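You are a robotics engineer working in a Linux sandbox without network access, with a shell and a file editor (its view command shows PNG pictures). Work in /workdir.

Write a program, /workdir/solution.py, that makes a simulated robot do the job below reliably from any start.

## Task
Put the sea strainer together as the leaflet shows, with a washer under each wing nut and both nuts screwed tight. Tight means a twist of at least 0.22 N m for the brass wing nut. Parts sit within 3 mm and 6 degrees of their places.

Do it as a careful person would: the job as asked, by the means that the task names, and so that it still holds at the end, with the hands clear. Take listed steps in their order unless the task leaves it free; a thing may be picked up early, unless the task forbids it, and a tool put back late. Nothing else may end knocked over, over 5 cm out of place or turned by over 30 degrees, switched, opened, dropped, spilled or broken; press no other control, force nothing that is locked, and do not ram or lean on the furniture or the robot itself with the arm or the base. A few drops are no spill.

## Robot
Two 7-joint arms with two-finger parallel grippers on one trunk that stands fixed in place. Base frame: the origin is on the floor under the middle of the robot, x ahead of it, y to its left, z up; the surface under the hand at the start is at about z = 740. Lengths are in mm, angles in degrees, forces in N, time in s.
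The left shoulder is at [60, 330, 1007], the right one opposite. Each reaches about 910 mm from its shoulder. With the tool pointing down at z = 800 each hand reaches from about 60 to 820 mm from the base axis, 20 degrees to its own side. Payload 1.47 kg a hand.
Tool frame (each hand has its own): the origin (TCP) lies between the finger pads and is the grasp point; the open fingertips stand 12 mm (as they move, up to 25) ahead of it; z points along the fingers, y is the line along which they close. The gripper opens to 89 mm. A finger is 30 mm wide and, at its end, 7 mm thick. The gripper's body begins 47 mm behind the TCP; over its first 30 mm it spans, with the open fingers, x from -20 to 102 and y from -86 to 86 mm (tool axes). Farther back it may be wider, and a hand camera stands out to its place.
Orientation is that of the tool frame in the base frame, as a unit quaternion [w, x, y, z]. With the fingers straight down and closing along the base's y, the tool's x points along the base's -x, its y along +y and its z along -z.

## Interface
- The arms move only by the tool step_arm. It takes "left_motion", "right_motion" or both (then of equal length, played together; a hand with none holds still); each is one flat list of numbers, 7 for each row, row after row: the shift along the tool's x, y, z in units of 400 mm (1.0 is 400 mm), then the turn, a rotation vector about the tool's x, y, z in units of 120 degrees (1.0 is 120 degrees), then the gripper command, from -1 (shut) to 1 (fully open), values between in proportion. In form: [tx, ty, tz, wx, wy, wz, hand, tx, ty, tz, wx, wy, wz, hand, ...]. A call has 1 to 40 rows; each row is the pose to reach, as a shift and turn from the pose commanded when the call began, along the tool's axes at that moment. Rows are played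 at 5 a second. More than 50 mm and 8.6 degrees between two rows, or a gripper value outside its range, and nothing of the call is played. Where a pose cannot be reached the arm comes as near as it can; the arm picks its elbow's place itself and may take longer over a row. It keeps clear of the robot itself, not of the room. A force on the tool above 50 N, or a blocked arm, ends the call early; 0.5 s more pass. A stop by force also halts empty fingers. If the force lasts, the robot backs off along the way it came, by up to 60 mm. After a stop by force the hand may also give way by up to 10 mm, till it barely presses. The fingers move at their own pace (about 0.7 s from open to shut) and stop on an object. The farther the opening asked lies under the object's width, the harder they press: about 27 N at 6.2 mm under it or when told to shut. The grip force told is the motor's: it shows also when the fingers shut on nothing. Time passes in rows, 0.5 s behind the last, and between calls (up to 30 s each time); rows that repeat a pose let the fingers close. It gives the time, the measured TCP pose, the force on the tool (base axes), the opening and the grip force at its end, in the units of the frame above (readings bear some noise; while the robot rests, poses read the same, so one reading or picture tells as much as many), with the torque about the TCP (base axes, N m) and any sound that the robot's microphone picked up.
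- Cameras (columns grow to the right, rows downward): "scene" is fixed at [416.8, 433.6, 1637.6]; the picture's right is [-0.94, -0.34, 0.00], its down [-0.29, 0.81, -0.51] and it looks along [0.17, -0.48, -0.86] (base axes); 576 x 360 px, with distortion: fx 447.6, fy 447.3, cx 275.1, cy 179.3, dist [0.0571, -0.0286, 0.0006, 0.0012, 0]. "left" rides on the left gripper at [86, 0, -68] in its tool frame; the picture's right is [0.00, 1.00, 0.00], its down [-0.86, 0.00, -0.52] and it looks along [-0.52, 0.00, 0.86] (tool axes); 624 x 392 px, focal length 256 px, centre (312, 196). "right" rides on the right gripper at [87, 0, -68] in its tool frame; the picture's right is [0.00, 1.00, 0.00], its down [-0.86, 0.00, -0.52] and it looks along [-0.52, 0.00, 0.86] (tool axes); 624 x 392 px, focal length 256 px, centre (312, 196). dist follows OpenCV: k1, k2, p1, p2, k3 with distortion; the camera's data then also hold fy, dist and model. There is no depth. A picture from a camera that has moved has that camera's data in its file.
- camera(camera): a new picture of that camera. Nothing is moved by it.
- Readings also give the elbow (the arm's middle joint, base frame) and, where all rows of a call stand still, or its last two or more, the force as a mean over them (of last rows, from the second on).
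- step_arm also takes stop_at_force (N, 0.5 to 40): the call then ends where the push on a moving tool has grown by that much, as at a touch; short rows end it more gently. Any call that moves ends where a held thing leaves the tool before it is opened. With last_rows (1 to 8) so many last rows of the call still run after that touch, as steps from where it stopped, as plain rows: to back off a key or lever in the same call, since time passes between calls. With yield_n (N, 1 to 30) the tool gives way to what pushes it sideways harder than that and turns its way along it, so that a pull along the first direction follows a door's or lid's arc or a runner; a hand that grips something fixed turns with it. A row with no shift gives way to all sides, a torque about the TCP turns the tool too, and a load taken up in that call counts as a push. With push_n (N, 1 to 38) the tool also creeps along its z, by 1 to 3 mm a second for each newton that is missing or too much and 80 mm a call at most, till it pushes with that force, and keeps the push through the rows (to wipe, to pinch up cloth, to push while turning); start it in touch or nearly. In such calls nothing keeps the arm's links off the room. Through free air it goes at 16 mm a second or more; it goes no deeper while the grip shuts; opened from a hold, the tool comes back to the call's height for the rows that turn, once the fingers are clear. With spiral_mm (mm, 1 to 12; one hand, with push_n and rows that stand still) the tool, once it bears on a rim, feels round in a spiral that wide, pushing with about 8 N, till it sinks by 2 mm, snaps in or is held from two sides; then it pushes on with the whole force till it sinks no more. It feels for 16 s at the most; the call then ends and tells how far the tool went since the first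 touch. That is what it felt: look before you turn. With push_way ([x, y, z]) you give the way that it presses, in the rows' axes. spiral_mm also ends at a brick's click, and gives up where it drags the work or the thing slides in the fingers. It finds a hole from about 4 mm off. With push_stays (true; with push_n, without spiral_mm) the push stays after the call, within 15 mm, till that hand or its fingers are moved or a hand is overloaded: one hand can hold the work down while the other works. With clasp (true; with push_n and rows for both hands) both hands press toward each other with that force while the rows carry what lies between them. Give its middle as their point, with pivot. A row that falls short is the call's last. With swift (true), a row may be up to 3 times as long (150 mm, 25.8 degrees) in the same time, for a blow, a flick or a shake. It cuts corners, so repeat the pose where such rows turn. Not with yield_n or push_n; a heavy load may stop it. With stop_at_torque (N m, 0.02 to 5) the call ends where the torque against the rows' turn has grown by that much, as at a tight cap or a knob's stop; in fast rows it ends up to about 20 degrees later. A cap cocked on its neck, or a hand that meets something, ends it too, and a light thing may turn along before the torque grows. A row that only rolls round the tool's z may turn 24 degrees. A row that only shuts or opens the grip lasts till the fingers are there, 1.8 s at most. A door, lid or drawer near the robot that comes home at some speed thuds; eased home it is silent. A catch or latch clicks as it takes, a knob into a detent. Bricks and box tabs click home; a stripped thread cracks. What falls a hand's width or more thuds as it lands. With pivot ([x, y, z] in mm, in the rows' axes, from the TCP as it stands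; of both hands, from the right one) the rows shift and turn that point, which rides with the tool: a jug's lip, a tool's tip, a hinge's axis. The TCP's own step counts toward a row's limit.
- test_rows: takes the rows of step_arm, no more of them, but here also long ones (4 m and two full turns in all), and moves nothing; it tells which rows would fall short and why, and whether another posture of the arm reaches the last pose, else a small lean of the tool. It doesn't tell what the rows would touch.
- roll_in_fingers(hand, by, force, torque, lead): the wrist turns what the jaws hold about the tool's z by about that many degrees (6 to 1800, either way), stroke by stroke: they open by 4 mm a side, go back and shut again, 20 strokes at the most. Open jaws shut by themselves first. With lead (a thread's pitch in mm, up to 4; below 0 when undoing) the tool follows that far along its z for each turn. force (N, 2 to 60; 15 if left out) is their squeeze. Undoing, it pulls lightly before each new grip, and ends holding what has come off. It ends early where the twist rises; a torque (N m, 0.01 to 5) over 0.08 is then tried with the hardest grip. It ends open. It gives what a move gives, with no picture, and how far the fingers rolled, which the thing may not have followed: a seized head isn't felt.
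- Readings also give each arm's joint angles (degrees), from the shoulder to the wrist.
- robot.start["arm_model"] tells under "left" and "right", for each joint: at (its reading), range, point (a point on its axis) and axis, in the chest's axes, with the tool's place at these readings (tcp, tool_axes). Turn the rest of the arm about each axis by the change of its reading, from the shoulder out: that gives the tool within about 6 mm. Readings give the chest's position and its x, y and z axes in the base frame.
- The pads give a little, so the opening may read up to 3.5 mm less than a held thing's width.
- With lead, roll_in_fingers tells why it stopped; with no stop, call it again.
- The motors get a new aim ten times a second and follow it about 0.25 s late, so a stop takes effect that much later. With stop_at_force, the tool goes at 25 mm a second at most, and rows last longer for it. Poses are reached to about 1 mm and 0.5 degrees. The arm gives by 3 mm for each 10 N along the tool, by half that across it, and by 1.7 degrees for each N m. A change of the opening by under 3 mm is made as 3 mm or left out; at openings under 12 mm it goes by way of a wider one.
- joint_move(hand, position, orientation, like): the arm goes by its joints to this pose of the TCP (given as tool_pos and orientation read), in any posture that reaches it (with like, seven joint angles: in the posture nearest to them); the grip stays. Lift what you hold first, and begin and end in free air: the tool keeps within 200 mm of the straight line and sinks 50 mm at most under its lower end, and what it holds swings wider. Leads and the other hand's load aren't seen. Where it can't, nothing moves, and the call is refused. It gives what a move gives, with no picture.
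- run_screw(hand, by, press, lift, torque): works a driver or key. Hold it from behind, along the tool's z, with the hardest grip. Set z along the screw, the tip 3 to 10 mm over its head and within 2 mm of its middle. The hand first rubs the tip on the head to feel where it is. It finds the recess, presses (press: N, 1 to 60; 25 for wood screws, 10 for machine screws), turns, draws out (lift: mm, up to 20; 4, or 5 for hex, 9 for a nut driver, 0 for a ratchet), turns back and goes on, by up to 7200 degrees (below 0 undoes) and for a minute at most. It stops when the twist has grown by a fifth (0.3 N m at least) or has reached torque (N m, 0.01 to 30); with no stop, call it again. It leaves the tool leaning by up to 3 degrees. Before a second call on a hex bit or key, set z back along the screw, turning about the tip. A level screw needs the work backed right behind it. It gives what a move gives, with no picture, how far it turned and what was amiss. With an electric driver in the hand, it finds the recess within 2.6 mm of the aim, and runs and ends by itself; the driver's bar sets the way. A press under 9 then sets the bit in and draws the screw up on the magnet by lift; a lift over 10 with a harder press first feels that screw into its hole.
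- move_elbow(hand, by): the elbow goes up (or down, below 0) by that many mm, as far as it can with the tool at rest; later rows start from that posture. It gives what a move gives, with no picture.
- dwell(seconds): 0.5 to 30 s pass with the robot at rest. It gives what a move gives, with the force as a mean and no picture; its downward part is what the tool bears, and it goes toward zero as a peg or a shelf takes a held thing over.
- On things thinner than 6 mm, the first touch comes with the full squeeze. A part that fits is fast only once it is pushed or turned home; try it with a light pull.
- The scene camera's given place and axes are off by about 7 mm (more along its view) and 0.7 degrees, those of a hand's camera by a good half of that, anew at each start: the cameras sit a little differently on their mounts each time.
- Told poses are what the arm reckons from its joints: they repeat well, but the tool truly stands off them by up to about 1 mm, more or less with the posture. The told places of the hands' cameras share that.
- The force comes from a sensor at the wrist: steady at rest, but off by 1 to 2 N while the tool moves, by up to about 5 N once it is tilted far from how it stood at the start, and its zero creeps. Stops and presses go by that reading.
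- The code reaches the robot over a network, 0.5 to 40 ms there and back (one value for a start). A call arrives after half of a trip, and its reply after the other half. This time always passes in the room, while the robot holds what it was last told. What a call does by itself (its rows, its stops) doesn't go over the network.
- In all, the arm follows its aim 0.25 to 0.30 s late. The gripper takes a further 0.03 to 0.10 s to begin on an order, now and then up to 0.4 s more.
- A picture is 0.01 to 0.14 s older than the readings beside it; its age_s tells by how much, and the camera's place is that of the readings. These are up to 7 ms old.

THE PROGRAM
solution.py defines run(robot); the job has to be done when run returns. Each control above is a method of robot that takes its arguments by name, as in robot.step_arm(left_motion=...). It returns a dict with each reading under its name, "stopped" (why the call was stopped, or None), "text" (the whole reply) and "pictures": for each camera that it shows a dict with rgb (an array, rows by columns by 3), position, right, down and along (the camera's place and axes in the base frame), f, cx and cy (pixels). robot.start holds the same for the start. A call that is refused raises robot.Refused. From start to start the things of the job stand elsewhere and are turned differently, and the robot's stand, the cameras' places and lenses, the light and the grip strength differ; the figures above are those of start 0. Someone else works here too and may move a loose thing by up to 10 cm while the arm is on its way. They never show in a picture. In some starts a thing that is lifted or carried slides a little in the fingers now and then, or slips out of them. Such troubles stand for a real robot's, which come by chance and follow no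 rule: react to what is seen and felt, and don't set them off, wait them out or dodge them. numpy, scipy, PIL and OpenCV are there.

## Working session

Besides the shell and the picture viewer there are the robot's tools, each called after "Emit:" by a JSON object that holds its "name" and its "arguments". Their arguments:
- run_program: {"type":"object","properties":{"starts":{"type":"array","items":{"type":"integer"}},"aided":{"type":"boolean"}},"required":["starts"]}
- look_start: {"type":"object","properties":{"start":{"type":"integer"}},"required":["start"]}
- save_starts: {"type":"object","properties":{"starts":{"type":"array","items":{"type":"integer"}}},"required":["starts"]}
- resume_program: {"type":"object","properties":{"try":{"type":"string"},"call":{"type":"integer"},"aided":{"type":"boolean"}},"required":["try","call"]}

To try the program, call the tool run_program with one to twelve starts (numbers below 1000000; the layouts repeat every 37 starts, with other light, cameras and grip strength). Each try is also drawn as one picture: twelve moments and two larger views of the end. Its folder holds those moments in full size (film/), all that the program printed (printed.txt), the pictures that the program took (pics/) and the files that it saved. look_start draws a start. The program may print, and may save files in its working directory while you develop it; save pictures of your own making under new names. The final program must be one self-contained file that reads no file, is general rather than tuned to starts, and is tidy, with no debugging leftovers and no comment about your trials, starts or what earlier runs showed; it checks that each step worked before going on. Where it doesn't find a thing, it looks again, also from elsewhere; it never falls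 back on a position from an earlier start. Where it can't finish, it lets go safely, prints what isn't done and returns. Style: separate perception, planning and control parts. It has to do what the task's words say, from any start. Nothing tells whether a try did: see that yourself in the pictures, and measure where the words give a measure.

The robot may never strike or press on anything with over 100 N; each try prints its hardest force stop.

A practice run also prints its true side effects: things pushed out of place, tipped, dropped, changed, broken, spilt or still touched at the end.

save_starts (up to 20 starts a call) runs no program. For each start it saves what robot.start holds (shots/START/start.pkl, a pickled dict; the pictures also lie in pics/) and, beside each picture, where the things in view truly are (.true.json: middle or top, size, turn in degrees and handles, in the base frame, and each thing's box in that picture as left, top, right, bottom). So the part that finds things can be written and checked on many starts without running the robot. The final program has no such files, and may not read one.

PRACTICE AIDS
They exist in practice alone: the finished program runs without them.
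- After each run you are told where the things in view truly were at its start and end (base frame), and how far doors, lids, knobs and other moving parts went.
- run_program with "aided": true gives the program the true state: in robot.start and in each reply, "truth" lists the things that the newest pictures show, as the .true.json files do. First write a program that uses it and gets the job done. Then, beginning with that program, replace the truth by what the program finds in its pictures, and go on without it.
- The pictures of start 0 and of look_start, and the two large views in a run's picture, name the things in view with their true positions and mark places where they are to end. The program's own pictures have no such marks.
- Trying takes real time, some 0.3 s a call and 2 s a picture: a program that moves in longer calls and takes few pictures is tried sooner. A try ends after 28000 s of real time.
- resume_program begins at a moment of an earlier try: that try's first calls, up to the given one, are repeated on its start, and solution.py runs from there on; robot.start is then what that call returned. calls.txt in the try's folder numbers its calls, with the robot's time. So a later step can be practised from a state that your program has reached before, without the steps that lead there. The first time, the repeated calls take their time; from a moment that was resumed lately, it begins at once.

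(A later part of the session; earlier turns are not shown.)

```bash
cd /workdir; cat src/p3_plan.py
```

```text
# ======================================================================================
# Planning: reach, room, grips and ways
# ======================================================================================

SIDE = {"left": 1.0, "right": -1.0}
SHOULDER = {hand: np.array([60.0, 330.0 * side, 1007.0]) for hand, side in SIDE.items()}
UPPER_ARM, FOREARM, WRIST_OFFSET, WRIST_TO_TCP = 297.7, 351.1, 76.0, 246.8
FOREARM_CRANK = 12.8
LONGEST_STRETCH = UPPER_ARM + FOREARM - 5.0
ROLL_RANGE = (20.0, 335.0)
DOWN = pose(np.diag([-1.0, 1.0, -1.0]))
FULLY_OPEN = 89.0
HOVER_HEIGHT = STUD_TOP + 10.0
RELEASE_HEIGHT = {"seal": 4.0, "washer": 7.0, "nut": 6.0}
LEANS = (0, 8, -8, 16, -16, 25, -25, 35, -35)
STEEP_LEANS = LEANS + (45, -45, 55, -55)
RISKS = {0.0: 0, 2.5: 25, 7.0: 200}  # how far a hand may cut into the margins round obstacles, and at what cost

Plan = namedtuple("Plan", "hand part tool entry pinch seats cost")


@dataclass
class Pinch:
    """A way to take a part, in the part's own frame."""

    point: tuple  # lies between the pads
    across: np.ndarray  # the line along which they close
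    depth: float  # how far the tips go past the point
    slack: float  # by how much they may stay short of that
    width: float  # the opening on the part
    opening: float  # the opening on the way to it
    may_seat: bool = True
    leans: tuple = LEANS  # about the closing line
    offset: float = 9.0  # how far the point may lie toward the lower edge of a leaning finger
    press: float = 0.0  # how hard the tips are pressed on what the part lies on
    cost: float = 0.0


def wrist_of(hand, tools):
    """The wrist's centre for tool poses, when the arm is to be stretched least."""
    axis = tools[..., :3, 2]
    on_axis = tools[..., :3, 3] - WRIST_TO_TCP * axis
    back = SHOULDER[hand] - on_axis
    return on_axis + WRIST_OFFSET * unit(back - axis * (back * axis).sum(-1)[..., None])


def forearm_of(hand, wrist):
    """The way from the wrist to the elbow, when the elbow stands as high as it can."""
    back = SHOULDER[hand] - wrist
    stretch, back = norm(back)[..., None], unit(back)
    along = np.minimum((stretch ** 2 + FOREARM ** 2 - UPPER_ARM ** 2) / (2 * stretch), FOREARM)
    return back * along + unit(UP - back * back[..., 2:]) * np.sqrt(FOREARM ** 2 - along ** 2)


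def outward(hand, tools):
    """The bearing of the wrist from the shoulder."""
    way = tools[..., :3, 3] - WRIST_TO_TCP * tools[..., :3, 2] - SHOULDER[hand]
    return np.degrees(np.arctan2(way[..., 1], way[..., 0]))


def heading_of(tools):
    """How far tools are turned about the upright, their lean left aside."""
    x, z = tools[..., :3, 0], tools[..., :3, 2]
    level = x + (x[..., 2] / (1 - z[..., 2]))[..., None] * (z - UP)
    return np.degrees(np.arctan2(-level[..., 1], -level[..., 0]))


def roll_of(hand, tools):
    """The turn of the wrist's last joint; at 0 the camera stands toward the shoulder."""
    return (SIDE[hand] * (heading_of(tools) - outward(hand, tools)) + 10) % 360 - 10


def tool_pose(hand, point, roll, lean=0.0, back=0.0):
    """A tool that points at a point from some way back, leaning toward its shoulder."""
    way = bearing(np.asarray(point) - SHOULDER[hand])
    return shift(*point) @ turn(z=way) @ turn(y=-lean) @ turn(z=SIDE[hand] * roll) @ DOWN @ shift(z=-back)


def strain(hand, tools):
    """How awkward tool poses are for an arm; infinite where it cannot take them."""
    wrist = wrist_of(hand, tools)
    stretch, forearm = norm(wrist - SHOULDER[hand]), forearm_of(hand, wrist)
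    way, axis, roll = np.radians(outward(hand, tools)), tools[..., :3, 2], roll_of(hand, tools)
    ahead = np.degrees(np.arctan2(axis[..., 0] * np.cos(way) + axis[..., 1] * np.sin(way), -axis[..., 2]))
    aside = np.degrees(np.arcsin(np.clip(abs(axis[..., 1] * np.cos(way) - axis[..., 0] * np.sin(way)), 0, 1)))
    bend = np.degrees(np.arccos(forearm[..., 2] / FOREARM)) - FOREARM_CRANK - ahead
    spare_roll = np.minimum(roll - ROLL_RANGE[0], ROLL_RANGE[1] - roll) - 0.8 * aside
    across = np.maximum(-SIDE[hand] * np.degrees(way) - 50, 0)
    cost = (25 * ramp(stretch, LONGEST_STRETCH - 45, LONGEST_STRETCH) + 10 * ramp(-stretch, -300, -210)
            + 6 * ramp(-spare_roll, -25, 0) + 0.4 * np.maximum(aside - 20, 0) + 0.1 * np.maximum(-ahead - 15, 0)
            + np.maximum(18 - bend, 0) + across)
    possible = (stretch < LONGEST_STRETCH) & (stretch > 200) & (spare_roll > 0) & (across < 22) & (bend > -12)
    return np.where(possible, cost, np.inf)


def lean_of(tools):
    return np.degrees(np.arccos(np.clip(-tools[..., 2, 2], -1, 1)))


def box_points(boxes, spacing):
    """Points all over the faces of boxes."""
    clouds = []
    for ranges in boxes:
        axes = [np.linspace(a, b, int(np.ceil(abs(b - a) / spacing)) + 1) for a, b in ranges]
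        grid = np.stack(np.meshgrid(*axes, indexing="ij"), -1)
        inner = np.zeros(grid.shape[:3], bool)
        inner[1:-1, 1:-1, 1:-1] = True
        clouds.append(grid[~inner])
    return np.vstack(clouds)


@functools.lru_cache(None)
def hand_points(gap):
    """Points on the fingertips, and on the rest of the hand."""
    boxes = finger_boxes(gap)
    return box_points(boxes[:2] + boxes[4:6], 6.0), box_points(boxes[2:4] + boxes[6:] + PALM_BOXES, 13.0)


class Space:
    """The heights of all that a hand must keep clear of, as it stands now, and the room under overhangs."""

    CELL = GRID_CELL / 2

    def __init__(self, world, skip=None, tallest=Ground.TALLEST):
        unknown = np.where((world.ground.height > Ground.LOW) & (world.ground.height <= tallest), world.ground.height, 0)
        self.arm_heights = self._finer(grow(unknown * world.ground.viewed, 12))
        unknown = self._finer(grow(unknown, 1))
        solids = [points[start:start + count] - TABLE_Z * UP for kind, place in world.models(skip)
                  for points in [apply(place, SHAPES[kind].points)]
                  for start, count in zip(SHAPES[kind].starts, SHAPES[kind].counts)]
        self.heights = np.maximum(self._raster(solids), unknown)
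        self.near_heights, self.wide_heights = grow(self.heights, 1), grow(self.heights, 3)
        standing = [points for points in solids if points[:, 2].min() < 14]
        self.floors = grow(np.maximum(self._raster(standing), unknown), 1)
        depths = [(0, 0, Ground.TALLEST) + points * (1, 1, -1) for points in solids if points[:, 2].min() >= 14]
        depths = grow(self._raster(depths), 3)
        self.ceilings = np.where(depths > 0, Ground.TALLEST - depths - 4, -np.inf)

    @staticmethod
    def _finer(image):
        return cv2.resize(image, None, fx=2, fy=2, interpolation=cv2.INTER_NEAREST)

    def _cells(self, points):
        return ((points[..., :2] - GRID_CORNER) / self.CELL - 0.5)[..., ::-1]

    def _raster(self, solids):
        heights = np.zeros(2 * np.array(GRID_SHAPE), np.float32)
        for points in sorted(solids, key=lambda points: points[:, 2].max()):
            fill_hull(heights, self._cells(points), points[:, 2].max())
        return heights

    def clearance(self, hand, tools, gap, load=None, snug=False, beneath=False):
        """How far each tool pose could sink before the hand, its arm or its load met something."""
        def carried(points):
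            return points @ np.swapaxes(tools[..., :3, :3], -1, -2) + tools[..., None, :3, 3]

        def over(heights, points, outside=Ground.TALLEST):
            cells, levels = self._cells(points), points[..., 2] - TABLE_Z
            heights = look_up(heights, cells, outside)
            if beneath:
                heights = np.where(levels < look_up(self.ceilings, cells, 0.0), look_up(self.floors, cells, 0.0), heights)
            return (levels - heights).min(-1)

        tips, rest = hand_points(round(gap))
        room = np.minimum(over(self.heights if snug else self.near_heights, carried(tips)),
                          over(self.near_heights if snug else self.wide_heights, carried(rest)) - 4)
        if load is not None:
            room = np.minimum(room, over(self.wide_heights, carried(load)))
        wrist = wrist_of(hand, tools)
        forearm = forearm_of(hand, wrist)
        links = np.concatenate([wrist[..., None, :] + forearm[..., None, :] * np.linspace(0, 0.8, 6)[:, None],
                                carried(np.array([(0, 0, -200.0), (0, 0, -260.0)]))], axis=-2)
        return np.minimum(room, over(self.arm_heights, links, 0.0) - 58)


def route(hand, start, start_roll, goal, space, gap, load=None, margin=18.0):
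    """The legs of a way over all obstacles: straight up, across, straight down. None if there is none."""
    ends = (start, goal)
    leans = [swing(-UP, tool[:3, 2]) for tool in ends]
    rolls = (start_roll, roll_of(hand, goal))
    headings = [outward(hand, tool) + SIDE[hand] * roll for tool, roll in zip(ends, rolls)]
    length = max(norm(goal[:3, 3] - start[:3, 3]), 1.5 * abs(headings[1] - headings[0]), 2 * norm(leans[1] - leans[0]))
    shares = np.linspace(0, 1, int(length / 10) + 2)

    def between(pair, share):
        return pair[0] + (pair[1] - pair[0]) * share

    tools = np.array([shift(*between((start[:3, 3], goal[:3, 3]), share)) @ turn(*between(leans, share))
                      @ turn(z=between(headings, share)) @ DOWN for share in shares])
    for _ in range(3):
        lifts = np.maximum(margin - space.clearance(hand, tools, gap, load), 0)
        lifts = (lifts - 12.0 * abs(np.subtract.outer(*[np.arange(len(tools))] * 2))).max(1)
        tools[:, 2, 3] += np.minimum(np.maximum.accumulate(lifts), np.maximum.accumulate(lifts[::-1])[::-1])
        way = wrist_of(hand, tools) - SHOULDER[hand]
        excess = norm(way[:, :2]) - np.sqrt(np.maximum((LONGEST_STRETCH + 3) ** 2 - way[:, 2] ** 2, 0))
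        if excess.max() < 0.5:
            return [[tools[0]], list(tools[1:]), [goal]]
        if excess[-1] > 3 or excess[0] > 8:
            return None
        tools[:, :2, 3] -= unit(way[:, :2]) * np.maximum(excess, 0)[:, None]
    return None


def way_out(world, hand, start, gap, part, load):
    """Legs that take a hand up and aside where it stands too near something tall to rise over it."""
    space = Space(world, part)
    risen = shift(z=max(10 - Space(world, part, 70.0).clearance(hand, start, gap, load), 0)) @ start
    if space.clearance(hand, risen, gap, load) > 0:
        return None
    for distance in (12, 25, 45, 70):
        tools = np.array([shift(*turn(z=angle)[:3, 0] * distance) @ risen for angle in range(0, 360, 30)])
        free = (space.clearance(hand, tools, gap, load) > 0) & np.isfinite(strain(hand, tools))
        if free.any():
            return [[risen], [shift(*unit((tools[free] - risen)[:, :3, 3].mean(0)) * (distance + 8)) @ risen]]
    return None


def roll_from(hand, point, side):
    """The roll at which a hand's camera stands on a given side of a point, told as a bearing."""
    return SIDE[hand] * (side + 180 - bearing(point - SHOULDER[hand])) % 360


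def viewpoints(hand, point, distance, space, roll, aside=0.0):
    """Tool poses from which the hand's camera sees a point, the handiest and nearest to a roll first."""
    rolls = np.clip(roll + np.arange(-300, 301, 30.0), ROLL_RANGE[0] + 12, ROLL_RANGE[1] - 12)
    options = [(turned, lean) for turned in np.unique(rolls) for lean in (0, 10, 20, 32, 45)]
    tools = np.array([tool_pose(hand, point, turned, lean, distance) @ shift(y=aside) for turned, lean in options])
    lifts = np.maximum(20 - space.clearance(hand, tools, FULLY_OPEN), 0)
    tools[:, 2, 3] += lifts
    costs = strain(hand, tools) + 0.25 * lifts + [0.6 * lean + 0.25 * abs(turned - roll) for turned, lean in options]
    return [(costs[i], tools[i]) for i in np.argsort(costs) if np.isfinite(costs[i])]


def pinches(kind, place):
    x, y, z = np.eye(3)
    compass = [turn(z=angle)[:3, 0] for angle in range(0, 360, 15)]
    upright, on_edge = tilt(place) < 35, abs(tilt(place) - 90) < 44
    level = compass[:12] if tilt(place) > 165 else [unit(np.cross(UP, place[2, :3]))]

    def by_faces(points, thickness, depth=9.0):
        return [Pinch(point, z, depth, 0.3 * depth + 1, thickness, thickness + 18, False, STEEP_LEANS, depth, cost=18 - 2 * depth)
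                for point in points if on_edge]

    if kind == "basket":
        anyhow = [Pinch((0, 0, high), way, 9.0, 6.0, width, opening, False, STEEP_LEANS, cost=cost)
                  for high, width, opening, cost in ((30, 61.0, 89.0, 0), (77, 12.0, 40.0, 30)) for way in level]
        return [Pinch((0, 0, 78), x, 9.0, 6.0, 8.0, 32.0)] * (tilt(place) < 65) + anyhow * (not upright)
    if kind == "seal":
        band = [41.8 * way + 1.8 * z for way in compass]
        return ([Pinch(40.5 * way + 1.8 * z, way, 2.4, 3.0, 10.5, 29.0) for way in compass]
                + by_faces(band, 4.0) + by_faces(band, 4.0, 2.0))
    if kind == "lid":
        if upright:
            return [Pinch((0, 0, 24), way, 8.0, 6.0, 50.0, 70.0) for way in compass[:12]]
        return ([Pinch((0, 0, 29), way, 9.0, 5.0, 48.0, 68.0, True, STEEP_LEANS, 0.0) for way in level]
                + [Pinch((0, 0, 3.5), way, 3.0, 2.5, 64.0, 84.0, False, STEEP_LEANS) for way in level]
                + by_faces([40 * way + 10 * z for way in compass], 6.0, 5.0))
    if kind == "yoke":
        depth, ends = 3.3 if tilt(place) < 20 else 7.0, (y, -y)
        return ([Pinch(4 * z, turn(z=angle)[:3, 0], depth, 3.3, 70.0, 89.0, cost=abs(angle)) for angle in (0, 20, -20, 40, -40)]
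                + [Pinch(52 * end + 4 * z, y, depth, 3.3, 56.0, 72.0, False, LEANS[:3], 0.0) for end in ends]
                + [Pinch(50 * end + 4 * z, x, depth, 3.3, 24.0, 44.0, False) for end in ends]
                + by_faces([far * end + 4 * z for end in ends for far in (40, 54, 68)]
                           + [30 * way + 4 * z for way in compass[::3]], 8.0))
    if kind == "washer":
        underside = (0, 0, 0.8 - 0.8 * np.sign(place[2, 2]))
        by_corner = [Pinch(underside, way, 0.0, 3.5, 22.3, 30.0, leans=(46, -46, 54, -54), offset=16.0, press=7.0)
                     for way in compass[:12]]
        by_pads = [Pinch((0, 0, 0.8), way, 4.6, 3.0, 23.5, 36.0, leans=(0,)) for way in compass[:12]]
        return by_corner + by_pads * bool(place[2, 3] > TABLE_Z + 4.5)
    return nut_pinches(place, compass[:12])


def nut_pinches(place, compass):
    """The boss of a standing nut, the wing tips of a lying one, and any way at all for a nut that is hemmed in."""
    x, y, z = np.eye(3)
    if tilt(place) < 35:
        found = [Pinch((0, 0, 6), y, 3.5, 2.5, 17.5, 34.0)]
    else:
        found = [Pinch((0, 0, 17), unit(x - place[2, :3] * place[2, 0]), 7.0, 5.0, 38.6, 54.0, False, STEEP_LEANS)]
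    for way in compass:
        across = place[:3, :3].T @ turn(z=bearing(place[:3, 0]))[:3, :3] @ way
        along = (SHAPES["nut"].points - 11 * z) @ across
        middle = 11 * z + across * (along.max() + along.min()) / 2
        found.append(Pinch(middle, across, 7.0, 5.0, np.ptp(along), np.ptp(along) + 13, False, STEEP_LEANS, 4.0,
                           cost=90 + 40 * abs(way[0])))
    return found


def grips(kind, place):
    """Tool poses that pinch a part, leaning about the closing line by several angles, with their pinches."""
    floor = {"lid": 14.0, "washer": -5.0, "seal": -0.7}.get(kind, 0.0) if tilt(place) < 35 else -100.0
    for pinch in pinches(kind, place):
        across, point = place[:3, :3] @ pinch.across, apply(place, pinch.point)
        down = -place[:3, 2] if tilt(place) < 25 else -UP
        down = unit(down - across * np.dot(down, across))
        if abs(across[2]) > (0.42 if tilt(place) < 25 else 0.7):
            continue
        tip = tip_reach(pinch.width)
        corners = np.array([(x, y * (pinch.width / 2 + 4), tip) for x in (15, -15) for y in (1, -1)])
        for way, lean in itertools.product((across, -across), pinch.leans):
            tool = pose(np.c_[np.cross(way, down), way, down], point) @ turn(y=lean)
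            tool = tool @ shift(x=np.clip(0.45 * lean, -pinch.offset, pinch.offset), z=pinch.depth - tip)
            lowest = apply(tool, corners)
            sunk = max(floor - apply(inverse(place), lowest)[:, 2].min(), TABLE_Z - lowest[:, 2].min(), 0)
            tool = shift(z=sunk) @ tool
            if kind == "nut" or tilt(place) < 25 or not in_its_own_way(kind, place, tool, pinch.opening):
                yield tool, pinch


def in_its_own_way(kind, place, tool, opening):
    """Whether the open hand would meet the very part that it comes down to take."""
    points = apply(place, np.vstack([SHAPES[kind].points, SHAPES[kind].cloud]))
    points = apply(inverse(tool), points - np.multiply.outer((0, 8, 16, 28, 40), UP)[:, None]).reshape(-1, 1, 3)
    boxes = np.sort(finger_boxes(opening) + PALM_BOXES)
    return bool(((points > boxes[..., 0]) & (points < boxes[..., 1])).all(-1).any())


def unhooking(world, part):
    """The moves that free a ring from the lug it hangs on; a single null move for any other part."""
    x, y, z = apply(inverse(world.body), part.middle)
    moves, out = [np.eye(4)], np.sign(y) * world.body[:3, 1]
    if part.kind not in ("seal", "yoke") or tilt(part.pose) < 45 or norm((x, abs(y) - 62, z - 52)) > 30:
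        return moves
    if part.kind == "seal":
        return moves + [shift(*out * far + UP * (STUD_TOP - 26 - z)) for far in (0, 10, 20, 30, 40)]
    pivot, short = apply(world.body, (0, np.sign(y) * 55, 83)), 42 - bearing((83 - z, abs(y) - 55))
    return moves + [shift(z=4) @ turn_about(pivot, np.cross(out, UP) * angle) for angle in np.arange(0, short + 3, 3.0)]


def seat_tools(world, kind, stud, grip, hand):
    """The tool poses that put a held part on its seat, in every way that it may sit, and their costs."""
    seat = world.seat(kind, stud)
    yaws = (0, 180) if kind in ("basket", "yoke") else range(0, 360, 15)
    leans = (0, 2, 4, 6, 8) if stud else (0,)
    way = turn(z=bearing(seat[:3, 3] - SHOULDER[hand]) + 90)[:3, 0]
    options = list(itertools.product(leans, yaws))
    tools = np.array([turn_about(seat[:3, 3], -lean * way) @ seat @ turn(z=yaw) for lean, yaw in options]) @ inverse(grip)
    tools = shift(z=RELEASE_HEIGHT.get(kind, 0.0)) @ tools
    hover = shift(z=HOVER_HEIGHT - SEAT_HEIGHT[kind] - RELEASE_HEIGHT.get(kind, 0.0))
    costs = np.maximum(strain(hand, tools), strain(hand, hover @ tools)) + [12.0 * lean for lean, _ in options]
    if kind == "nut":
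        costs += 0.2 * np.maximum(abs(roll_of(hand, tools) - stroke_rolls(hand)[0]) - 20, 0)
    if kind == "washer":
        costs += 25 * abs(tools[:, :3, 1] @ seat[:3, 1])
    return tools, costs


def stroke_rolls(hand):
    """The rolls between which a hand turns a nut clockwise by half a turn."""
    return (75.0, 255.0) if hand == "right" else (275.0, 95.0)


def best_seat_tool(world, space, kind, stud, grip, gap, hand, extra=lambda tools: 0.0):
    tools, costs = seat_tools(world, kind, stud, grip, hand)
    costs = costs + extra(tools)
    order = [i for i in np.argsort(costs)[:24] if np.isfinite(costs[i])]
    if order:
        for i, room in zip(order, space.clearance(hand, tools[order], gap, snug=True)):
            if room > -3.0:
                return tools[i], costs[i]
    return None, np.inf


def righting_limit(kind, grip):
    """How far the hand can lean over to stand a held part up; its camera is in the way on one side."""
    down = -grip[:3, 2]
    if abs(down[1]) > 0.6:
        return 0.0 if kind == "nut" else 45.0
    return 58.0 if down[0] < 0 else 34.0


def shortfall(kind, grip):
    """By how much a held part falls short of upright when the hand leans over as far as it can."""
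    return max(np.degrees(np.arccos(np.clip(-grip[2, 2], -1, 1))) - righting_limit(kind, grip), 0.0)


def entry_to(space, hand, part, tool, opening, risk):
    """From where a hand that comes straight down gets to a grip: the grip itself, or beside an overhang; or None."""
    sideways = part.kind in ("nut", "washer") and part.middle[2] < TABLE_Z + 25 and lean_of(tool) > 20
    snug, least = risk > 0, -max(risk, 2.5)
    if space.clearance(hand, tool, opening, snug=snug, beneath=sideways) < least:
        return None
    if not sideways:
        return tool
    way = unit(-tool[:3, 2] * (1, 1, 0)) + 0.3 * UP
    load = apply(inverse(tool) @ part.pose, SHAPES[part.kind].points[::3])
    for back in range(0, 90, 8):
        entry = shift(*way * back) @ tool
        if back and space.clearance(hand, entry, opening, snug=snug, beneath=True) < least:
            break
        if space.clearance(hand, entry, opening, load, snug) > least - 2.5:
            return entry
    return None


def jams(space, hand, tool, pinch, moves, risk):
    """Whether the fingers would catch something else while they close, or in the moves that follow."""
    stages = [(tool, gap) for gap in np.arange(pinch.width, pinch.opening, 4.0)] + [(np.array(moves) @ tool, pinch.width)]
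    return any(np.min(space.clearance(hand, tools, gap, snug=True, beneath=True)) < -max(risk, 2.5) for tools, gap in stages)


def grip_costs(world, part, options):
    """How poor grips are, whichever hand takes them."""
    tools = np.array([tool for tool, _ in options])
    standing = tilt(part.pose) < 35
    askew = np.degrees(np.arccos(np.clip(-tools[:, :3, 2] @ (part.pose[:3, 2] if standing else UP), -1, 1)))
    costs = (0.5 if standing else 0.15) * askew + 0.1 * lean_of(tools) + [pinch.cost for _, pinch in options]
    if part.kind == "seal" and standing:
        heights = np.array([apply(part.pose, pinch.point)[2] for _, pinch in options])
        costs += 12 * np.maximum(heights.max() - heights - 1.5, 0) + 5 * askew * (heights < TABLE_Z + 4.5)
    if part.kind == "washer":
        by_pads = 60 * abs(tools[:, :3, 1] @ world.body[:3, 0]) + 25 * len(part.failed_grips)
        costs = np.where([pinch.press > 0 for _, pinch in options], 70 + 2 * abs(lean_of(tools) - 54), costs + by_pads)
    for failed in part.failed_grips:
        costs += 30 * (norm(tools[:, :3, 3] - failed[:3, 3]) < 12) * (abs(tools[:, :3, 1] @ failed[:3, 1]) > 0.93)
    return costs


def plans(world, part, stud, hand_cost):
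    """Ways to take a part, the best first; hand_cost rates tool poses by how far a hand has to go."""
    kind, space = part.kind, Space(world, part)
    options = list(grips(kind, part.pose))
    if not options:
        return []
    tools, base = np.array([tool for tool, _ in options]), grip_costs(world, part, options)
    freeing = unhooking(world, part)
    freed, ranked = shift(z=45) @ freeing[-1], []
    for hand in HANDS:
        costs = base + np.maximum(strain(hand, tools), strain(hand, freed @ tools)) + hand_cost(hand, tools)
        ranked += [(costs[i], hand, i) for i in np.flatnonzero(np.isfinite(costs))]
    found = []
    for cost, hand, i in sorted(ranked):
        if len(found) >= 4 and cost > sorted(plan.cost for plan in found)[1]:
            break
        tool, pinch = options[i]
        for risk in RISKS:
            pinch = replace(pinch, opening=min(pinch.opening, pinch.width + 9)) if risk else pinch
            entry = entry_to(space, hand, part, tool, pinch.opening, risk)
            if entry is not None and not (world.by_body(part.middle) and jams(space, hand, tool, pinch, freeing, risk)):
                break
        else:
            continue
        grip, seat_cost = inverse(tool) @ part.pose, np.inf
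        if pinch.may_seat:
            seat_cost = best_seat_tool(world, space, kind, stud, grip, pinch.width + 10, hand)[1]
        seats = bool(np.isfinite(seat_cost))
        short = shortfall(kind, grip)
        detour = 90 + 20 * (tilt(part.pose) < 35 and not pinch.may_seat) + 0.8 * short + 60 * (short > 33)
        detour += 100 * (kind == "washer" and not pinch.press)
        cost += RISKS[risk] + 0.5 * norm(entry[:3, 3] - tool[:3, 3]) + (min(seat_cost, 89) if seats else detour)
        found.append(Plan(hand, part, tool, entry, pinch, seats, cost))
    return sorted(found, key=lambda plan: plan.cost)


def seating_hand(world, kind, stud):
    """The hand that is nearer to a part's seat."""
    return min(HANDS, key=lambda hand: norm(world.seat(kind, stud)[:3, 3] - SHOULDER[hand]))


def free_spots(world, space, part, hand, next_hand):
    """Bare places on the bench for a held part, handy for this hand and for the one that takes it next."""
    busy = ~world.ground.smooth | (space.heights[::2, ::2] > 0)
    busy = cv2.medianBlur(busy.view(np.uint8), 3)
    room = cv2.distanceTransform(1 - busy, cv2.DIST_L2, 5)[::4, ::4] * GRID_CELL - SHAPES[part.kind].radius
    spots = world.ground.cells[::4, ::4]
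    costs = 0.8 * np.maximum(50 - room, 0) + 0.04 * norm(spots - part.middle[:2])
    for user in (hand, next_hand):
        costs += 0.25 * np.maximum(abs(norm(spots - SHOULDER[user][:2]) - 530) - 90, 0)
    costs[room < 8] = np.inf
    chosen = []
    while len(chosen) < 14 and np.isfinite(costs.min()):
        best = np.unravel_index(costs.argmin(), costs.shape)
        chosen.append((costs[best], spots[best]))
        costs[norm(spots - spots[best]) < 45] = np.inf
    return chosen


def set_down_tools(world, part, stud, grip, gap, hand):
    """Tool poses that stand a held part on a free spot as upright as can be, the best first."""
    kind, space = part.kind, Space(world, part)
    next_hand = seating_hand(world, kind, stud)
    load = apply(grip, SHAPES[kind].points)
    lowest = np.vstack([load, box_points(finger_boxes(gap)[::4], 40.0)])
    righting = swing(UP, -grip[:3, 2])
    full = norm(righting)
    limit = min(full, righting_limit(kind, grip))
    leans = [full] if full < 20 else [lean for lean in (full, 58.0, 52.0, 45.0, 34.0, 20.0, 0.0) if lean <= limit]
    tools, costs = [], []
    for lean, yaw in itertools.product(leans, range(0, 360, 20)):
        attitude = turn(z=yaw) @ DOWN @ turn(*(-unit(righting) * lean))
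        place = attitude @ grip
        attitude = shift(*-apply(place, SHAPES[kind].middle)[:2], TABLE_Z - apply(attitude, lowest)[:, 2].min()) @ attitude
        cost = 0.9 * (full - lean) + 0.1 * lean + 40 * (full - lean > 33)
        if kind == "yoke":
            cost += 15 * abs(place[:3, 1] @ world.body[:3, 0])
        tools.append(attitude)
        costs.append(cost)
    ranked = []
    for spot_cost, spot in free_spots(world, space, part, hand, next_hand):
        there = shift(*spot) @ np.array(tools)
        total = spot_cost + np.array(costs) + np.maximum(strain(hand, there), strain(hand, shift(z=50) @ there))
        ranked += [(total[i], there[i]) for i in np.flatnonzero(np.isfinite(total))]
    ranked.sort(key=lambda entry: entry[0])
    return (tool for _, tool in ranked if space.clearance(hand, tool, min(gap + 16, FULLY_OPEN)) > -2.5)


def nudge_tools(hand, seal, way):
    """Tool poses that set the shut fingertips on a seal's edge on one side, the handiest first."""
    tips = seal[:3, 3] + 45.0 * way + (0, 0, 5.0)
    tools = np.array([tool_pose(hand, tips, roll, lean, tip_reach(0.0)) for roll in range(30, 331, 10)
                      for lean in (0, 8, 16, 24)])
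    costs = strain(hand, shift(z=15) @ tools) + 2 * lean_of(tools) + 60 * abs(tools[:, :3, 0] @ way)
    return [tools[i] for i in np.argsort(costs)[:4] if np.isfinite(costs[i])]


def starting_turn(hand, tool, nut, most):
    """Rows that turn a held nut clockwise about its stud, as far as the arm can follow."""
    rows = np.array([turn_about(nut[:3, 3], (0, 0, -angle)) @ tool for angle in np.arange(0, max(most, 1), 8.0)])
    possible = np.logical_and.accumulate(np.isfinite(strain(hand, rows)))
    return [tool] + list(rows[possible])


def fork_tool(hand, nut, roll):
    """The tool over a nut, its tips beside the wings, with the least lean that lets the arm reach; or None."""
    tips = nut[:3, 3] + (0, 0, 14.0)
    for lean in np.arange(0, 12.1, 1.0):
        tool = tool_pose(hand, tips, roll, lean, tip_reach(13.0))
        if np.isfinite(strain(hand, shift(z=14) @ tool)):
            return tool
    return None
```

```bash
cd /workdir; cat src/p5_job.py
```

```text
# ======================================================================================
# The job
# ======================================================================================

TIGHT_TWIST, SNUG_TWIST = 0.36, 0.14
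STUDS = (1, -1)
FORK_GAP, FORK_CLEAR_GAP, FORK_PLAY = 13.0, 49.0, 17.0
ODD_WIDTHS = {"nut": (12, 43), "basket": (5, 27)}  # a nut or the basket's tab may turn while the fingers close


class Job:
    def __init__(self, robot):
        self.world = World()
        self.arms = {hand: Arm(robot, hand, self.world.cameras[hand]) for hand in HANDS}
        self.first_views = {hand: arm.view(robot.start["pictures"][hand]) for hand, arm in self.arms.items()}
        self.tight = set()

    # ---- getting about ----

    def travel(self, arm, goal, gap=None):
        """Takes a hand to a pose over all obstacles; returns False if it finds no way there."""
        for other in self.arms.values():
            if other is not arm:
                self.park(other)
        if arm.twisted:
            self.park(arm)
        arrived = self._go(arm, goal, gap)
        if arrived:
            arm.raise_elbow()
        return arrived

    def _go(self, arm, goal, gap):
        load = arm.load and apply(arm.load.grip, SHAPES[arm.load.part.kind].points)
        space = Space(self.world, arm.load and arm.load.part)
        legs = route(arm.hand, arm.aim, arm.roll, goal, space, arm.gap, load)
        aside = not legs and way_out(self.world, arm.hand, arm.aim, arm.gap, arm.load and arm.load.part, load)
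        if aside:
            arm.follow(aside, 12.0)
            legs = route(arm.hand, arm.aim, arm.roll, goal, space, arm.gap, load)
        if legs and gap is not None and abs(gap - arm.gap_aim) > 1:
            risen = legs[0][0]
            legs = route(arm.hand, risen, arm.roll, goal, space, gap)
            legs = legs and [[risen]] + legs
            if not legs or not arm.reaches(legs):
                return False
            if norm(legs[1][0][:3, 3] - arm.aim[:3, 3]) > 2:
                arm.follow(legs[:2])
            arm.gap_aim, legs = gap, legs[2:]
        elif not legs or not arm.reaches(legs):
            return False
        arm.follow(legs, 30.0 if arm.load else 45.0)
        return True

    def park(self, arm):
        """Takes a hand out of the other's way, to its own side, and puts its arm's posture right."""
        if arm.parked:
            return
        spot = (300.0, 430.0 * SIDE[arm.hand], TABLE_Z + Ground.TALLEST + 55)
        roll = np.clip(arm.roll, 60, 290)
        tools = [tool_pose(arm.hand, spot, turned, lean) for lean in (0, 30, 60) for turned in (roll, 130.0)]
        if not any(self._go(arm, tool, None if arm.load else FULLY_OPEN) for tool in tools):
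            raise Setback(f"the {arm.hand} arm found no way aside")
        if arm.twisted or abs(arm.joints[2]) > 25 or lean_of(arm.aim) > 10:
            arm.untwist(tools[0])
        arm.parked = True

    def hand_cost(self, hand, tools):
        arm = self.arms[hand]
        return 6.0 * arm.parked + 0.03 * abs(roll_of(hand, tools) - arm.roll)

    # ---- looking ----

    def look(self, arm):
        view = arm.view()
        if arm.load:
            arm.load.part.pose = view.tool @ arm.load.grip
        self.world.update(view)
        return view

    def view_of(self, point, distance, hands=HANDS, roll=None, aside=0.0):
        """Brings a camera to look at a point; returns its arm, or None."""
        space = Space(self.world)
        options = [(cost + 8 * self.arms[hand].parked, hand, tool) for hand in hands for cost, tool in
                   viewpoints(hand, point, distance, space, self.arms[hand].roll if roll is None else roll, aside)[:3]]
        for _, hand, tool in sorted(options, key=lambda option: option[0]):
            if self.travel(self.arms[hand], tool, FULLY_OPEN):
                return self.arms[hand]
        return None

    def survey(self):
        """Finds the body, learns from it how each camera sits, and takes stock of the bench."""
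        world = self.world
        for view in self.first_views.values():
            world.spot_body(view)
        for point in self.search_points():
            if world.body_rating > 0.3:
                break
            arm = self.view_of(point, 330.0)
            if arm:
                world.spot_body(arm.view())
        if world.body is None:
            raise Unfinished("the strainer's body was not found")
        poses, views = [], []
        for hand in HANDS:
            own = []
            for roll, distance, aside in ((45, 240, 0), (125, 170, 70), (215, 200, -80), (295, 120, 0), (170, 260, 40)):
                if self.view_of(apply(world.body, (0, 0, 80)), distance, [hand], roll, aside):
                    own.append(self.arms[hand].view())
                    world.spot_body(own[-1])
                if len(own) == 4:
                    break
            poses.append(calibrate(own, world.body, []) if own else None)
            views += own
        if any(place is None for place in poses):
            raise Unfinished("the cameras could not be calibrated on the body")
        step = inverse(poses[0]) @ poses[1]
        world.body = poses[0] @ shift(*step[:3, 3] / 2) @ turn(z=wrap(rotation_vector(step)[2], 180) / 2)
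        views = list(self.first_views.values()) + views
        world.leaflet = find_leaflet(views)
        if world.leaflet is not None:
            world.ground.add_leaflet(world.leaflet)
        for view in views:
            world.update(view)

    def search_points(self):
        points = [np.array([x, y, TABLE_Z]) for x in (420.0, 620.0, 820.0) for y in (-440.0, -220.0, 0.0, 220.0, 440.0)]
        return sorted(points, key=lambda point: (point[1] > 0, norm(point - (620, 0, TABLE_Z))))

    def search_rounds(self, kind):
        """Looks to take in turn, as arguments of view_of, each lot with the point that it surrounds, if any."""
        def round_about(place):
            if place is not None:
                point = np.array([*place[:2], TABLE_Z + 50 * world.by_body(place)])
                yield point, [(point, 160.0, HANDS, roll) for roll in (None, 60, 180, 300)]

        world, centre = self.world, self.world.body[:3, 3]
        world.hints.pop(kind, None)
        for part in world.missing(kind):
            yield from round_about(part.last_place)
        hand = seating_hand(world, "lid", None)
        for first in (45, 0):
            yield centre, [(centre + apply(turn(z=side), (45, 0, 30)), 130.0, [hand], roll_from(hand, centre, side))
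                           for side in range(first, 360, 90)]
            yield None, [(point, 210.0, HANDS, 240 - 4 * first) for point in self.search_points()]
            yield from round_about(world.best_hint(kind))
            world.ruled_out.clear()

    def find(self, kind):
        """The loose parts of a kind whose places are known; searches the bench while there are none."""
        world, views = self.world, []
        for near, looks in self.search_rounds(kind):
            for look in looks:
                if world.loose(kind):
                    return world.loose(kind)
                arm = self.view_of(*look)
                if arm:
                    view = self.look(arm)
                    views = [] if near is None else views[-7:] + [view]
            if len(views) > 1 and not world.loose(kind):
                world.find_askew(world.missing(kind)[0], views, near)
        if not world.loose(kind):
            raise Unfinished(f"no {kind} was found")
        return world.loose(kind)

    # ---- taking and putting down ----

    def approach(self, kind, stud):
        """Brings a hand over a part, looking and planning anew as it nears; returns the plan.

        Returns None if a part turns out to lie in its place already.
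        """
        last, stage, studied = None, 0, 0
        for part in self.world.loose(kind):
            if part.misses % 3 == 2:
                self.study(part)
        for _ in range(10):
            for part in self.find(kind):
                arm = self.world.near_seat(part, stud) and not part.inspected and self.view_of(part.middle, 70.0)
                if arm:
                    return self.confirm(arm, part, stud)
            options = sorted((plan for part in self.find(kind) for plan in plans(self.world, part, stud, self.hand_cost)[:4]),
                             key=lambda plan: plan.cost - 25 * self._continues(plan, last))
            if stage == 2 and options and self._continues(options[0], last):
                return options[0]
            near = options and last and options[0].hand == last.hand and norm(options[0].part.middle - last.tool[:3, 3]) < 130
            stage = min(stage, 1) if near else 0
            last = next((plan for plan in options if self.hover(plan, (105.0, 52.0)[stage])), None)
            if last:
                self.look(self.arms[last.hand])
                stage += 1
            elif studied < 2:
                self.study(self.find(kind)[-studied])
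                studied += 1
            else:
                self.world.distrust(self.find(kind)[0])
                break
        raise Setback(f"no hand got a good way to the {kind}")

    def hover(self, plan, height):
        """Holds the open hand that high over a part, turned as for its grip; returns whether it got there."""
        top = apply(plan.part.pose, SHAPES[plan.part.kind].points)[:, 2].max()
        over = shift(z=max(top + height - plan.entry[2, 3], 25.0)) @ plan.entry
        over = shift(z=max(8 - Space(self.world).clearance(plan.hand, over, FULLY_OPEN), 0)) @ over
        if self.travel(self.arms[plan.hand], over, FULLY_OPEN):
            return True
        plan.part.failed_grips.append(plan.tool)
        return False

    @staticmethod
    def _continues(plan, last):
        if last is None or plan.hand != last.hand:
            return False
        step = inverse(last.tool) @ plan.tool
        return bool(norm(step[:3, 3]) < 9 and norm(rotation_vector(step)) < 12)

    def study(self, part):
        """Looks at a part and what surrounds it from three sides, and fits it anew."""
        point, views = part.middle, []
        for roll in (60, 180, 300):
            arm = self.view_of(point, 140.0, roll=roll)
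            if arm:
                views.append(self.look(arm))
        if len(views) > 1:
            self.world.find_askew(part, views, point)

    def reach_in(self, plan):
        """Brings the fingers down on both sides of a part."""
        arm, part, pinch = self.arms[plan.hand], plan.part, plan.pinch
        top = apply(part.pose, SHAPES[part.kind].points)[:, 2].max()
        tips = apply(plan.tool, hand_points(round(pinch.opening))[0])[:, 2].min()
        arm.gap_aim = pinch.opening
        arm.follow([[shift(z=arm.aim[2, 3] - plan.entry[2, 3]) @ plan.entry],
                    [shift(z=max(top + 5 - tips, 6)) @ plan.entry]], 12.0)
        if norm(plan.entry[:3, 3] - plan.tool[:3, 3]) > 1 and any(
                arm.lower(shift(z=2.5) @ tool, pace=4.0) for tool in (plan.entry, plan.tool)):
            arm.move(shift(z=6) @ plan.entry, 8.0)
            raise Setback(f"a finger met something beside the {part.kind}")
        to_touch = tips < TABLE_Z + 1.5 or pinch.press > 0
        arm.lower(shift(z=-2.5 * to_touch) @ plan.tool, last=6.0 if to_touch else 2.0)
        if arm.tool[2, 3] - plan.tool[2, 3] > pinch.slack + 0.3 * min(len(part.failed_grips) - 1, 3):
            raise Setback(f"a finger met something over the {part.kind}")

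    @staticmethod
    def close_on(arm, pinch):
        if pinch.press:
            for arm.gap_aim in (pinch.opening, 0.0):
                arm.press([arm.aim] * 6, pinch.press)
        else:
            arm.set_gap(0.0)

    def take(self, plan):
        """Grips a part, lifts it a little and finds how it sits in the fingers."""
        arm, part, pinch = self.arms[plan.hand], plan.part, plan.pinch
        part.failed_grips.append(plan.tool)
        part.misses += 1
        self.reach_in(plan)
        self.close_on(arm, pinch)
        width, off = arm.gap, inverse(arm.tool) @ plan.tool
        least, most = ODD_WIDTHS.get(part.kind, (0, 0))
        if abs(width - pinch.width) < min(4.5, 0.6 * pinch.width) or least < width < most:
            part.state, part.misses = HELD, 0
            arm.load = Load(part, shift(off[0, 3], 0, off[2, 3]) @ inverse(plan.tool) @ part.pose, width)
        else:
            arm.set_gap(pinch.opening)
        if norm(plan.entry[:3, 3] - plan.tool[:3, 3]) > 1:
            arm.follow([[shift(z=3) @ plan.tool], [shift(z=3) @ plan.entry]], 6.0)
        if not arm.load:
            part.views = []
            if part.score < FOUND_SCORE:
                part.forget()
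            raise Setback(f"the fingers did not close on the {part.kind}")
        self.lift(arm, plan.seats)

    def lift(self, arm, to_seat):
        """Raises a gripped part clear of its surroundings; puts it back if it sticks, or sags too much to be seated."""
        part, grip, width = arm.load
        freeing = [move @ arm.aim for move in unhooking(self.world, part)]
        room = Space(self.world, part).clearance(arm.hand, freeing[-1], width, apply(grip, SHAPES[part.kind].points))
        stuck = arm.play(arm.steps([[tool] for tool in freeing] + [[shift(z=16 + max(-room, 0)) @ freeing[-1]]], 5.0),
                         stop_at_force=12.0)
        if not stuck:
            self.check_load(arm)
        sags = to_seat and part.kind == "seal" and tilt(inverse(grip) @ arm.load.grip) > 5 and len(part.failed_grips) < 4
        if stuck or sags:
            failed, arm.load = part.failed_grips, arm.load._replace(grip=grip)
            arm.lower(nearest_on(freeing[:1] + freeing, arm.aim))
            self.let_go(arm)
            part.failed_grips = failed
            raise Setback(f"the {part.kind} did not come up well")

    def check_load(self, arm):
        """Makes sure that the hand still holds its part and measures how; returns the view."""
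        part = arm.load.part
        if not arm.holds():
            raise Setback(f"the {part.kind} slipped out of the fingers")
        view = arm.view()
        found = self.world.in_hand(part, view, arm.load.grip)
        if found.score > 0.35:
            arm.load = arm.load._replace(grip=inverse(view.tool) @ found.pose)
        part.put(view.tool @ arm.load.grip)
        return view

    def let_go(self, arm, by=14.0):
        """Opens the fingers; the part is then taken to be where it was held."""
        part, grip, width = arm.load
        arm.load, part.state, part.failed_grips, part.inspected = None, LOOSE, [], False
        part.put(arm.tool @ grip)
        arm.set_gap(min(max(width, arm.gap) + by, FULLY_OPEN))

    def set_down(self, arm, stud):
        """Stands the held part on a free spot, as upright as the hand can."""
        part, grip, _ = arm.load
        for tool in itertools.islice(set_down_tools(self.world, part, stud, grip, arm.gap, arm.hand), 0, 40, 2):
            if self.travel(arm, shift(z=18) @ tool):
                break
        else:
            raise Setback(f"no free spot was in reach for the {part.kind}")
        arm.lower(shift(z=-8) @ tool, force=3.0, pace=1.6, last=1.0)
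        self.let_go(arm, 16.0)
        if tilt(part.pose) < 40:
            part.put(shift(*part.pose[:2, 3], TABLE_Z) @ turn(*swing(part.pose[:3, 2], UP)) @ pose(part.pose[:3, :3]))
        arm.follow([[shift(z=3) @ arm.aim @ shift(z=-24)], [shift(z=35) @ arm.aim @ shift(z=-24)]], 12.0)

    def recover(self, setback):
        print(f"Trying again: {setback}.")
        self.free_hands()

    def free_hands(self):
        """Puts down what a hand still holds, and forgets the place of a part that fell."""
        for arm in self.arms.values():
            if arm.load and arm.holds():
                try:
                    self.set_down(arm, None)
                except Setback:
                    pass
            if arm.load and not arm.holds():
                part, grip, width = arm.load
                arm.load = None
                part.put(arm.tool @ grip)
                part.forget()
                arm.set_gap(min(width + 16, FULLY_OPEN))
            if arm.load:
                raise Unfinished(f"the {arm.load.part.kind} could not be put down")

    # ---- putting a part in its place ----

    def line_up(self, arm, stud):
        """Holds the part over its seat; returns the tool pose that seats it, or None if the hand cannot."""
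        world, part = self.world, arm.load.part
        rise = shift(z=HOVER_HEIGHT - SEAT_HEIGHT[part.kind] - RELEASE_HEIGHT.get(part.kind, 0.0))
        goal, offset = None, np.eye(4)
        for _ in range(5):
            def nearness(tools):
                return (0.03 if goal is None else 0.5) * abs(roll_of(arm.hand, tools) - arm.roll)

            tool, _ = best_seat_tool(world, Space(world, part), part.kind, stud, arm.load.grip, arm.gap + 10, arm.hand, nearness)
            if tool is None:
                return None
            tool = offset @ tool
            if goal is None:
                if not self.travel(arm, rise @ tool):
                    return None
            else:
                step = inverse(rise @ goal) @ rise @ tool
                if norm(step[:3, 3]) < 2.5 and norm(rotation_vector(step)) < 2.5:
                    return tool
                arm.follow([[shift(z=4) @ rise @ tool], [rise @ tool]], 12.0)
            goal = tool
            offset = world.body_in(self.check_load(arm)) @ inverse(world.body)
        return goal

    def insert(self, arm, tool):
        """Lowers the held part to its seat, feeling for the way in if it catches; returns whether it got there."""
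        kind = arm.load.part.kind
        entry = shift(z={"basket": 22.0, "seal": 7.0, "lid": 12.0}.get(kind, STUD_TOP + 2.5 - SEAT_HEIGHT[kind]
                                                                   - RELEASE_HEIGHT.get(kind, 0.0))) @ tool
        end = shift(z=0.0 if kind == "washer" else -3.0) @ tool
        allowed = {"yoke": 4.0, "washer": 5.0, "nut": 6.0}.get(kind, 3.0)
        arm.move(shift(z=arm.aim[2, 3] - tool[2, 3]) @ tool, 10.0)
        if not arm.lower(entry, pace=4.5, last=1.0):
            arm.lower(end, pace=1.5, last=1.0)
        if arm.tool[2, 3] - tool[2, 3] > allowed and kind != "seal":
            arm.press([arm.aim] * 5, 5.0, spiral_mm=3.0)
            if kind == "basket":
                arm.move(pose(tool[:3, :3], (*tool[:2, 3], arm.tool[2, 3])), 2.0)
        return arm.tool[2, 3] - tool[2, 3] < allowed

    def seat(self, arm, stud):
        """Puts the held part in its place; returns False if this grip does not allow it."""
        part = arm.load.part
        for _ in range(3):
            tool = self.line_up(arm, stud)
            if tool is None:
                return False
            if self.insert(arm, tool):
                break
            arm.move(shift(z=TABLE_Z + HOVER_HEIGHT + 4 - (arm.tool @ arm.load.grip)[2, 3]) @ arm.aim, 8.0)
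            self.check_load(arm)
        else:
            raise Setback(f"the {part.kind} did not go into its place")
        if part.kind == "nut":
            arm.press(starting_turn(arm.hand, arm.aim, arm.aim @ arm.load.grip, min(200.0, arm.spare_turn)), 4.0)
        self.let_go(arm, 10.0 if part.kind == "seal" else 14.0)
        arm.move(shift(z=30) @ arm.aim, 15.0)
        arm.set_gap(FULLY_OPEN if part.kind != "seal" else arm.gap_aim)
        self.confirm(arm, part, stud)
        return True

    def inspect(self, arm, part):
        """Looks at a part on the body, in doubt from two sides; returns its pose in its seat's frame, or None."""
        offsets = []
        for further in (False, True):
            if further and not self.view_of(part.pose[:3, 3], 70.0, [arm.hand], 80.0 if arm.roll > 170 else 260.0):
                break
            found, offset = self.world.on_seat(part, arm.view(), part.pose)
            if found.score > 0.4:
                offsets.append(offset)
                if part.kind != "seal" and sits(part.kind, offset):
                    return offset
        return mean_pose(offsets) if offsets else None

    def nudge_seal(self, arm, offset):
        """Wipes a seal off the lip with the fingertips, toward its place."""
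        seat = self.world.seat("seal")
        way = -seat[:3, :2] @ unit(offset[:2, 3])
        for tool in nudge_tools(arm.hand, seat @ offset, way):
            if self.travel(arm, shift(z=14) @ tool, 0.0):
                arm.lower(shift(z=-6) @ tool, pace=2.0, last=8.0)
                arm.press(arm.steps([[shift(*way * (norm(offset[:2, 3]) + 2)) @ arm.aim]], 0.7), 3.0)
                arm.move(shift(z=30) @ arm.aim, 10.0)
                arm.set_gap(FULLY_OPEN)
                return

    def confirm(self, arm, part, stud):
        """Makes sure that a part that lies on the body sits in its place."""
        kind, seat = part.kind, self.world.seat(part.kind, stud)
        height = part.pose[2, 3] - seat[2, 3] if kind == "nut" else 0.0
        part.put(seat @ shift(z=height) @ turn(z=bearing((inverse(seat) @ part.pose)[:3, 0])))
        part.stud, part.inspected = stud, True
        offset = self.inspect(arm, part)
        for _ in range(2):
            if kind == "seal" and offset is not None and rides(offset):
                self.nudge_seal(arm, offset)
                offset = self.inspect(arm, part)
        if offset is not None and sits(kind, offset):
            part.state = SEATED
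            part.put(seat @ offset if kind == "nut" else part.pose)
            return
        part.stud = None
        if offset is None:
            part.forget()
        else:
            part.put(seat @ offset, 0.7)
        raise Setback(f"the {kind} does not sit in its place")

    def install(self, kind, stud=None):
        """Gets one part from wherever it lies into its place."""
        for _ in range(20):
            try:
                plan = self.approach(kind, stud)
                if plan:
                    arm = self.arms[plan.hand]
                    self.take(plan)
                    if not (plan.seats and self.seat(arm, stud)):
                        self.set_down(arm, stud)
            except Setback as setback:
                self.recover(setback)
            if self.world.seated(kind, stud):
                return
        raise Unfinished(f"the {kind} could not be put in its place")

    # ---- screwing the nuts down ----

    def measure_nut(self, arm, nut):
        """Finds a nut's height and the bearing of its wings; returns its height over its seat."""
        seat = self.world.seat("nut", nut.stud)
        view = arm.view()
        found, offset = self.world.on_seat(nut, view, nut.pose)
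        if found.score < 0.5:
            found, offset = max((self.world.on_seat(nut, view, nut.pose @ turn(z=yaw)) for yaw in range(0, 180, 30)),
                                key=lambda result: result[0].score)
        if found.score > 0.35:
            nut.put(seat @ shift(z=offset[2, 3]) @ turn(z=bearing(offset[:3, 0])))
        return nut.pose[2, 3] - seat[2, 3]

    def straddle(self, nut):
        """Brings the open fingers down on both sides of a nut's wings; returns the arm."""
        arm = self.arms[seating_hand(self.world, "nut", nut.stud)]
        for height in (14.0, 0.0):
            first = stroke_rolls(arm.hand)[0]
            wings = SIDE[arm.hand] * (bearing(nut.pose[:3, 0]) - bearing(nut.pose[:3, 3] - SHOULDER[arm.hand]))
            tool = fork_tool(arm.hand, nut.pose, first + wrap(wings - first + 45 * SIDE[arm.hand], 180) - 45 * SIDE[arm.hand])
            if tool is None or not self.travel(arm, shift(z=14.0) @ tool, FORK_CLEAR_GAP):
                raise Setback("a wing nut is out of reach")
            if height:
                self.measure_nut(arm, nut)
            elif arm.lower(tool, force=6.0):
                raise Setback("a finger met something over a wing nut")
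        return arm

    def stroke(self, arm, nut, turning):
        """Half closes the fingers on a nut's wings, turns it by the given move, and opens them again."""
        arm.set_gap(FORK_GAP)
        start, roll = arm.aim, arm.roll
        result = turning()
        turned = max(abs(arm.roll - roll) - FORK_PLAY, 0.0)
        sunk = shift(z=-turned / 360 * THREAD_PITCH)
        nut.put(sunk @ nut.pose @ turn(z=-turned))
        arm.move(sunk @ start @ turn(z=turned))
        arm.set_gap(FORK_CLEAR_GAP)
        return result

    def screw(self, stud, down_to, most=30):
        """Screws a nut down by half turns till it is that near its seat or snug; returns whether it is snug."""
        nut = self.world.seated("nut", stud)
        arm = self.straddle(nut)
        heights = [self.measure_nut(arm, nut)]
        while heights[-1] > down_to and len(heights) <= most:
            if len(heights) > 5 and heights[-6] - heights[-1] < 1.2:
                raise Setback("a wing nut does not go down its stud")
            if arm.spare_turn < 110:
                arm.play(arm.spin_rows(-180, 22.0))
            angle, pace = min(arm.spare_turn - 10, 180.0 + FORK_PLAY), 20.0 if heights[-1] > 0.3 else 6.0
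            resisted = self.stroke(arm, nut, lambda: arm.play(
                arm.spin_rows(angle, pace, angle / 360 * THREAD_PITCH), stop_at_torque=SNUG_TWIST))
            heights.append(self.measure_nut(arm, nut))
            if resisted and heights[-1] < 2.0:
                return True
            arm.move(shift(z=fork_tool(arm.hand, nut.pose, 170.0)[2, 3] - arm.aim[2, 3]) @ arm.aim)
        return False

    def tighten(self, stud):
        """Turns a snug nut on till it stands a twist well over the one that counts as tight."""
        nut = self.world.seated("nut", stud)
        arm = self.straddle(nut)
        self.tight.discard(stud)
        if not self.stroke(arm, nut, lambda: arm.wind_up(TIGHT_TWIST)):
            raise Setback("a wing nut is not tight yet")
        if abs(self.measure_nut(arm, nut)) > 3.5:
            raise Setback("a wing nut binds before it is down")
        self.tight.add(stud)

    def persist(self, step, *arguments):
        for _ in range(5):
            try:
                return step(*arguments)
            except Setback as setback:
                self.recover(setback)
        raise Unfinished("a wing nut could not be screwed down")

    def fasten(self):
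        """Runs both nuts down, so that the yoke stays level, and then tightens them in turn."""
        for stud in STUDS:
            self.install("nut", stud)
            self.persist(self.screw, stud, 0.3)
        for _ in range(12):
            higher = max(STUDS, key=lambda stud: self.world.seated("nut", stud).pose[2, 3])
            if self.persist(self.screw, higher, -5.0, 1):
                break
        for stud in (-higher, higher) * 2:
            self.persist(self.tighten, stud)

    # ---- the whole ----

    def assemble(self):
        self.survey()
        for kind in ("basket", "seal", "lid", "yoke"):
            self.install(kind)
        for stud in STUDS:
            self.install("washer", stud)
        self.fasten()

    def withdraw(self):
        self.free_hands()
        for arm in self.arms.values():
            self.park(arm)

    def left_undone(self):
        undone = [f"the {part.kind} is not in its place" for part in self.world.parts if part.state != SEATED]
        return undone + ["a wing nut is not tight"] * (2 - len(self.tight))


def run(robot):
    job = Job(robot)
    for step in (job.assemble, job.withdraw):
        try:
            step()
        except Exception as trouble:  # whatever went wrong, the hands are still to let go and withdraw
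            print(f"Stopped: {trouble}.")
    undone = job.left_undone()
    print("Not done: " + "; ".join(undone) + "." if undone else "The strainer is put together and both nuts are tight.")
```

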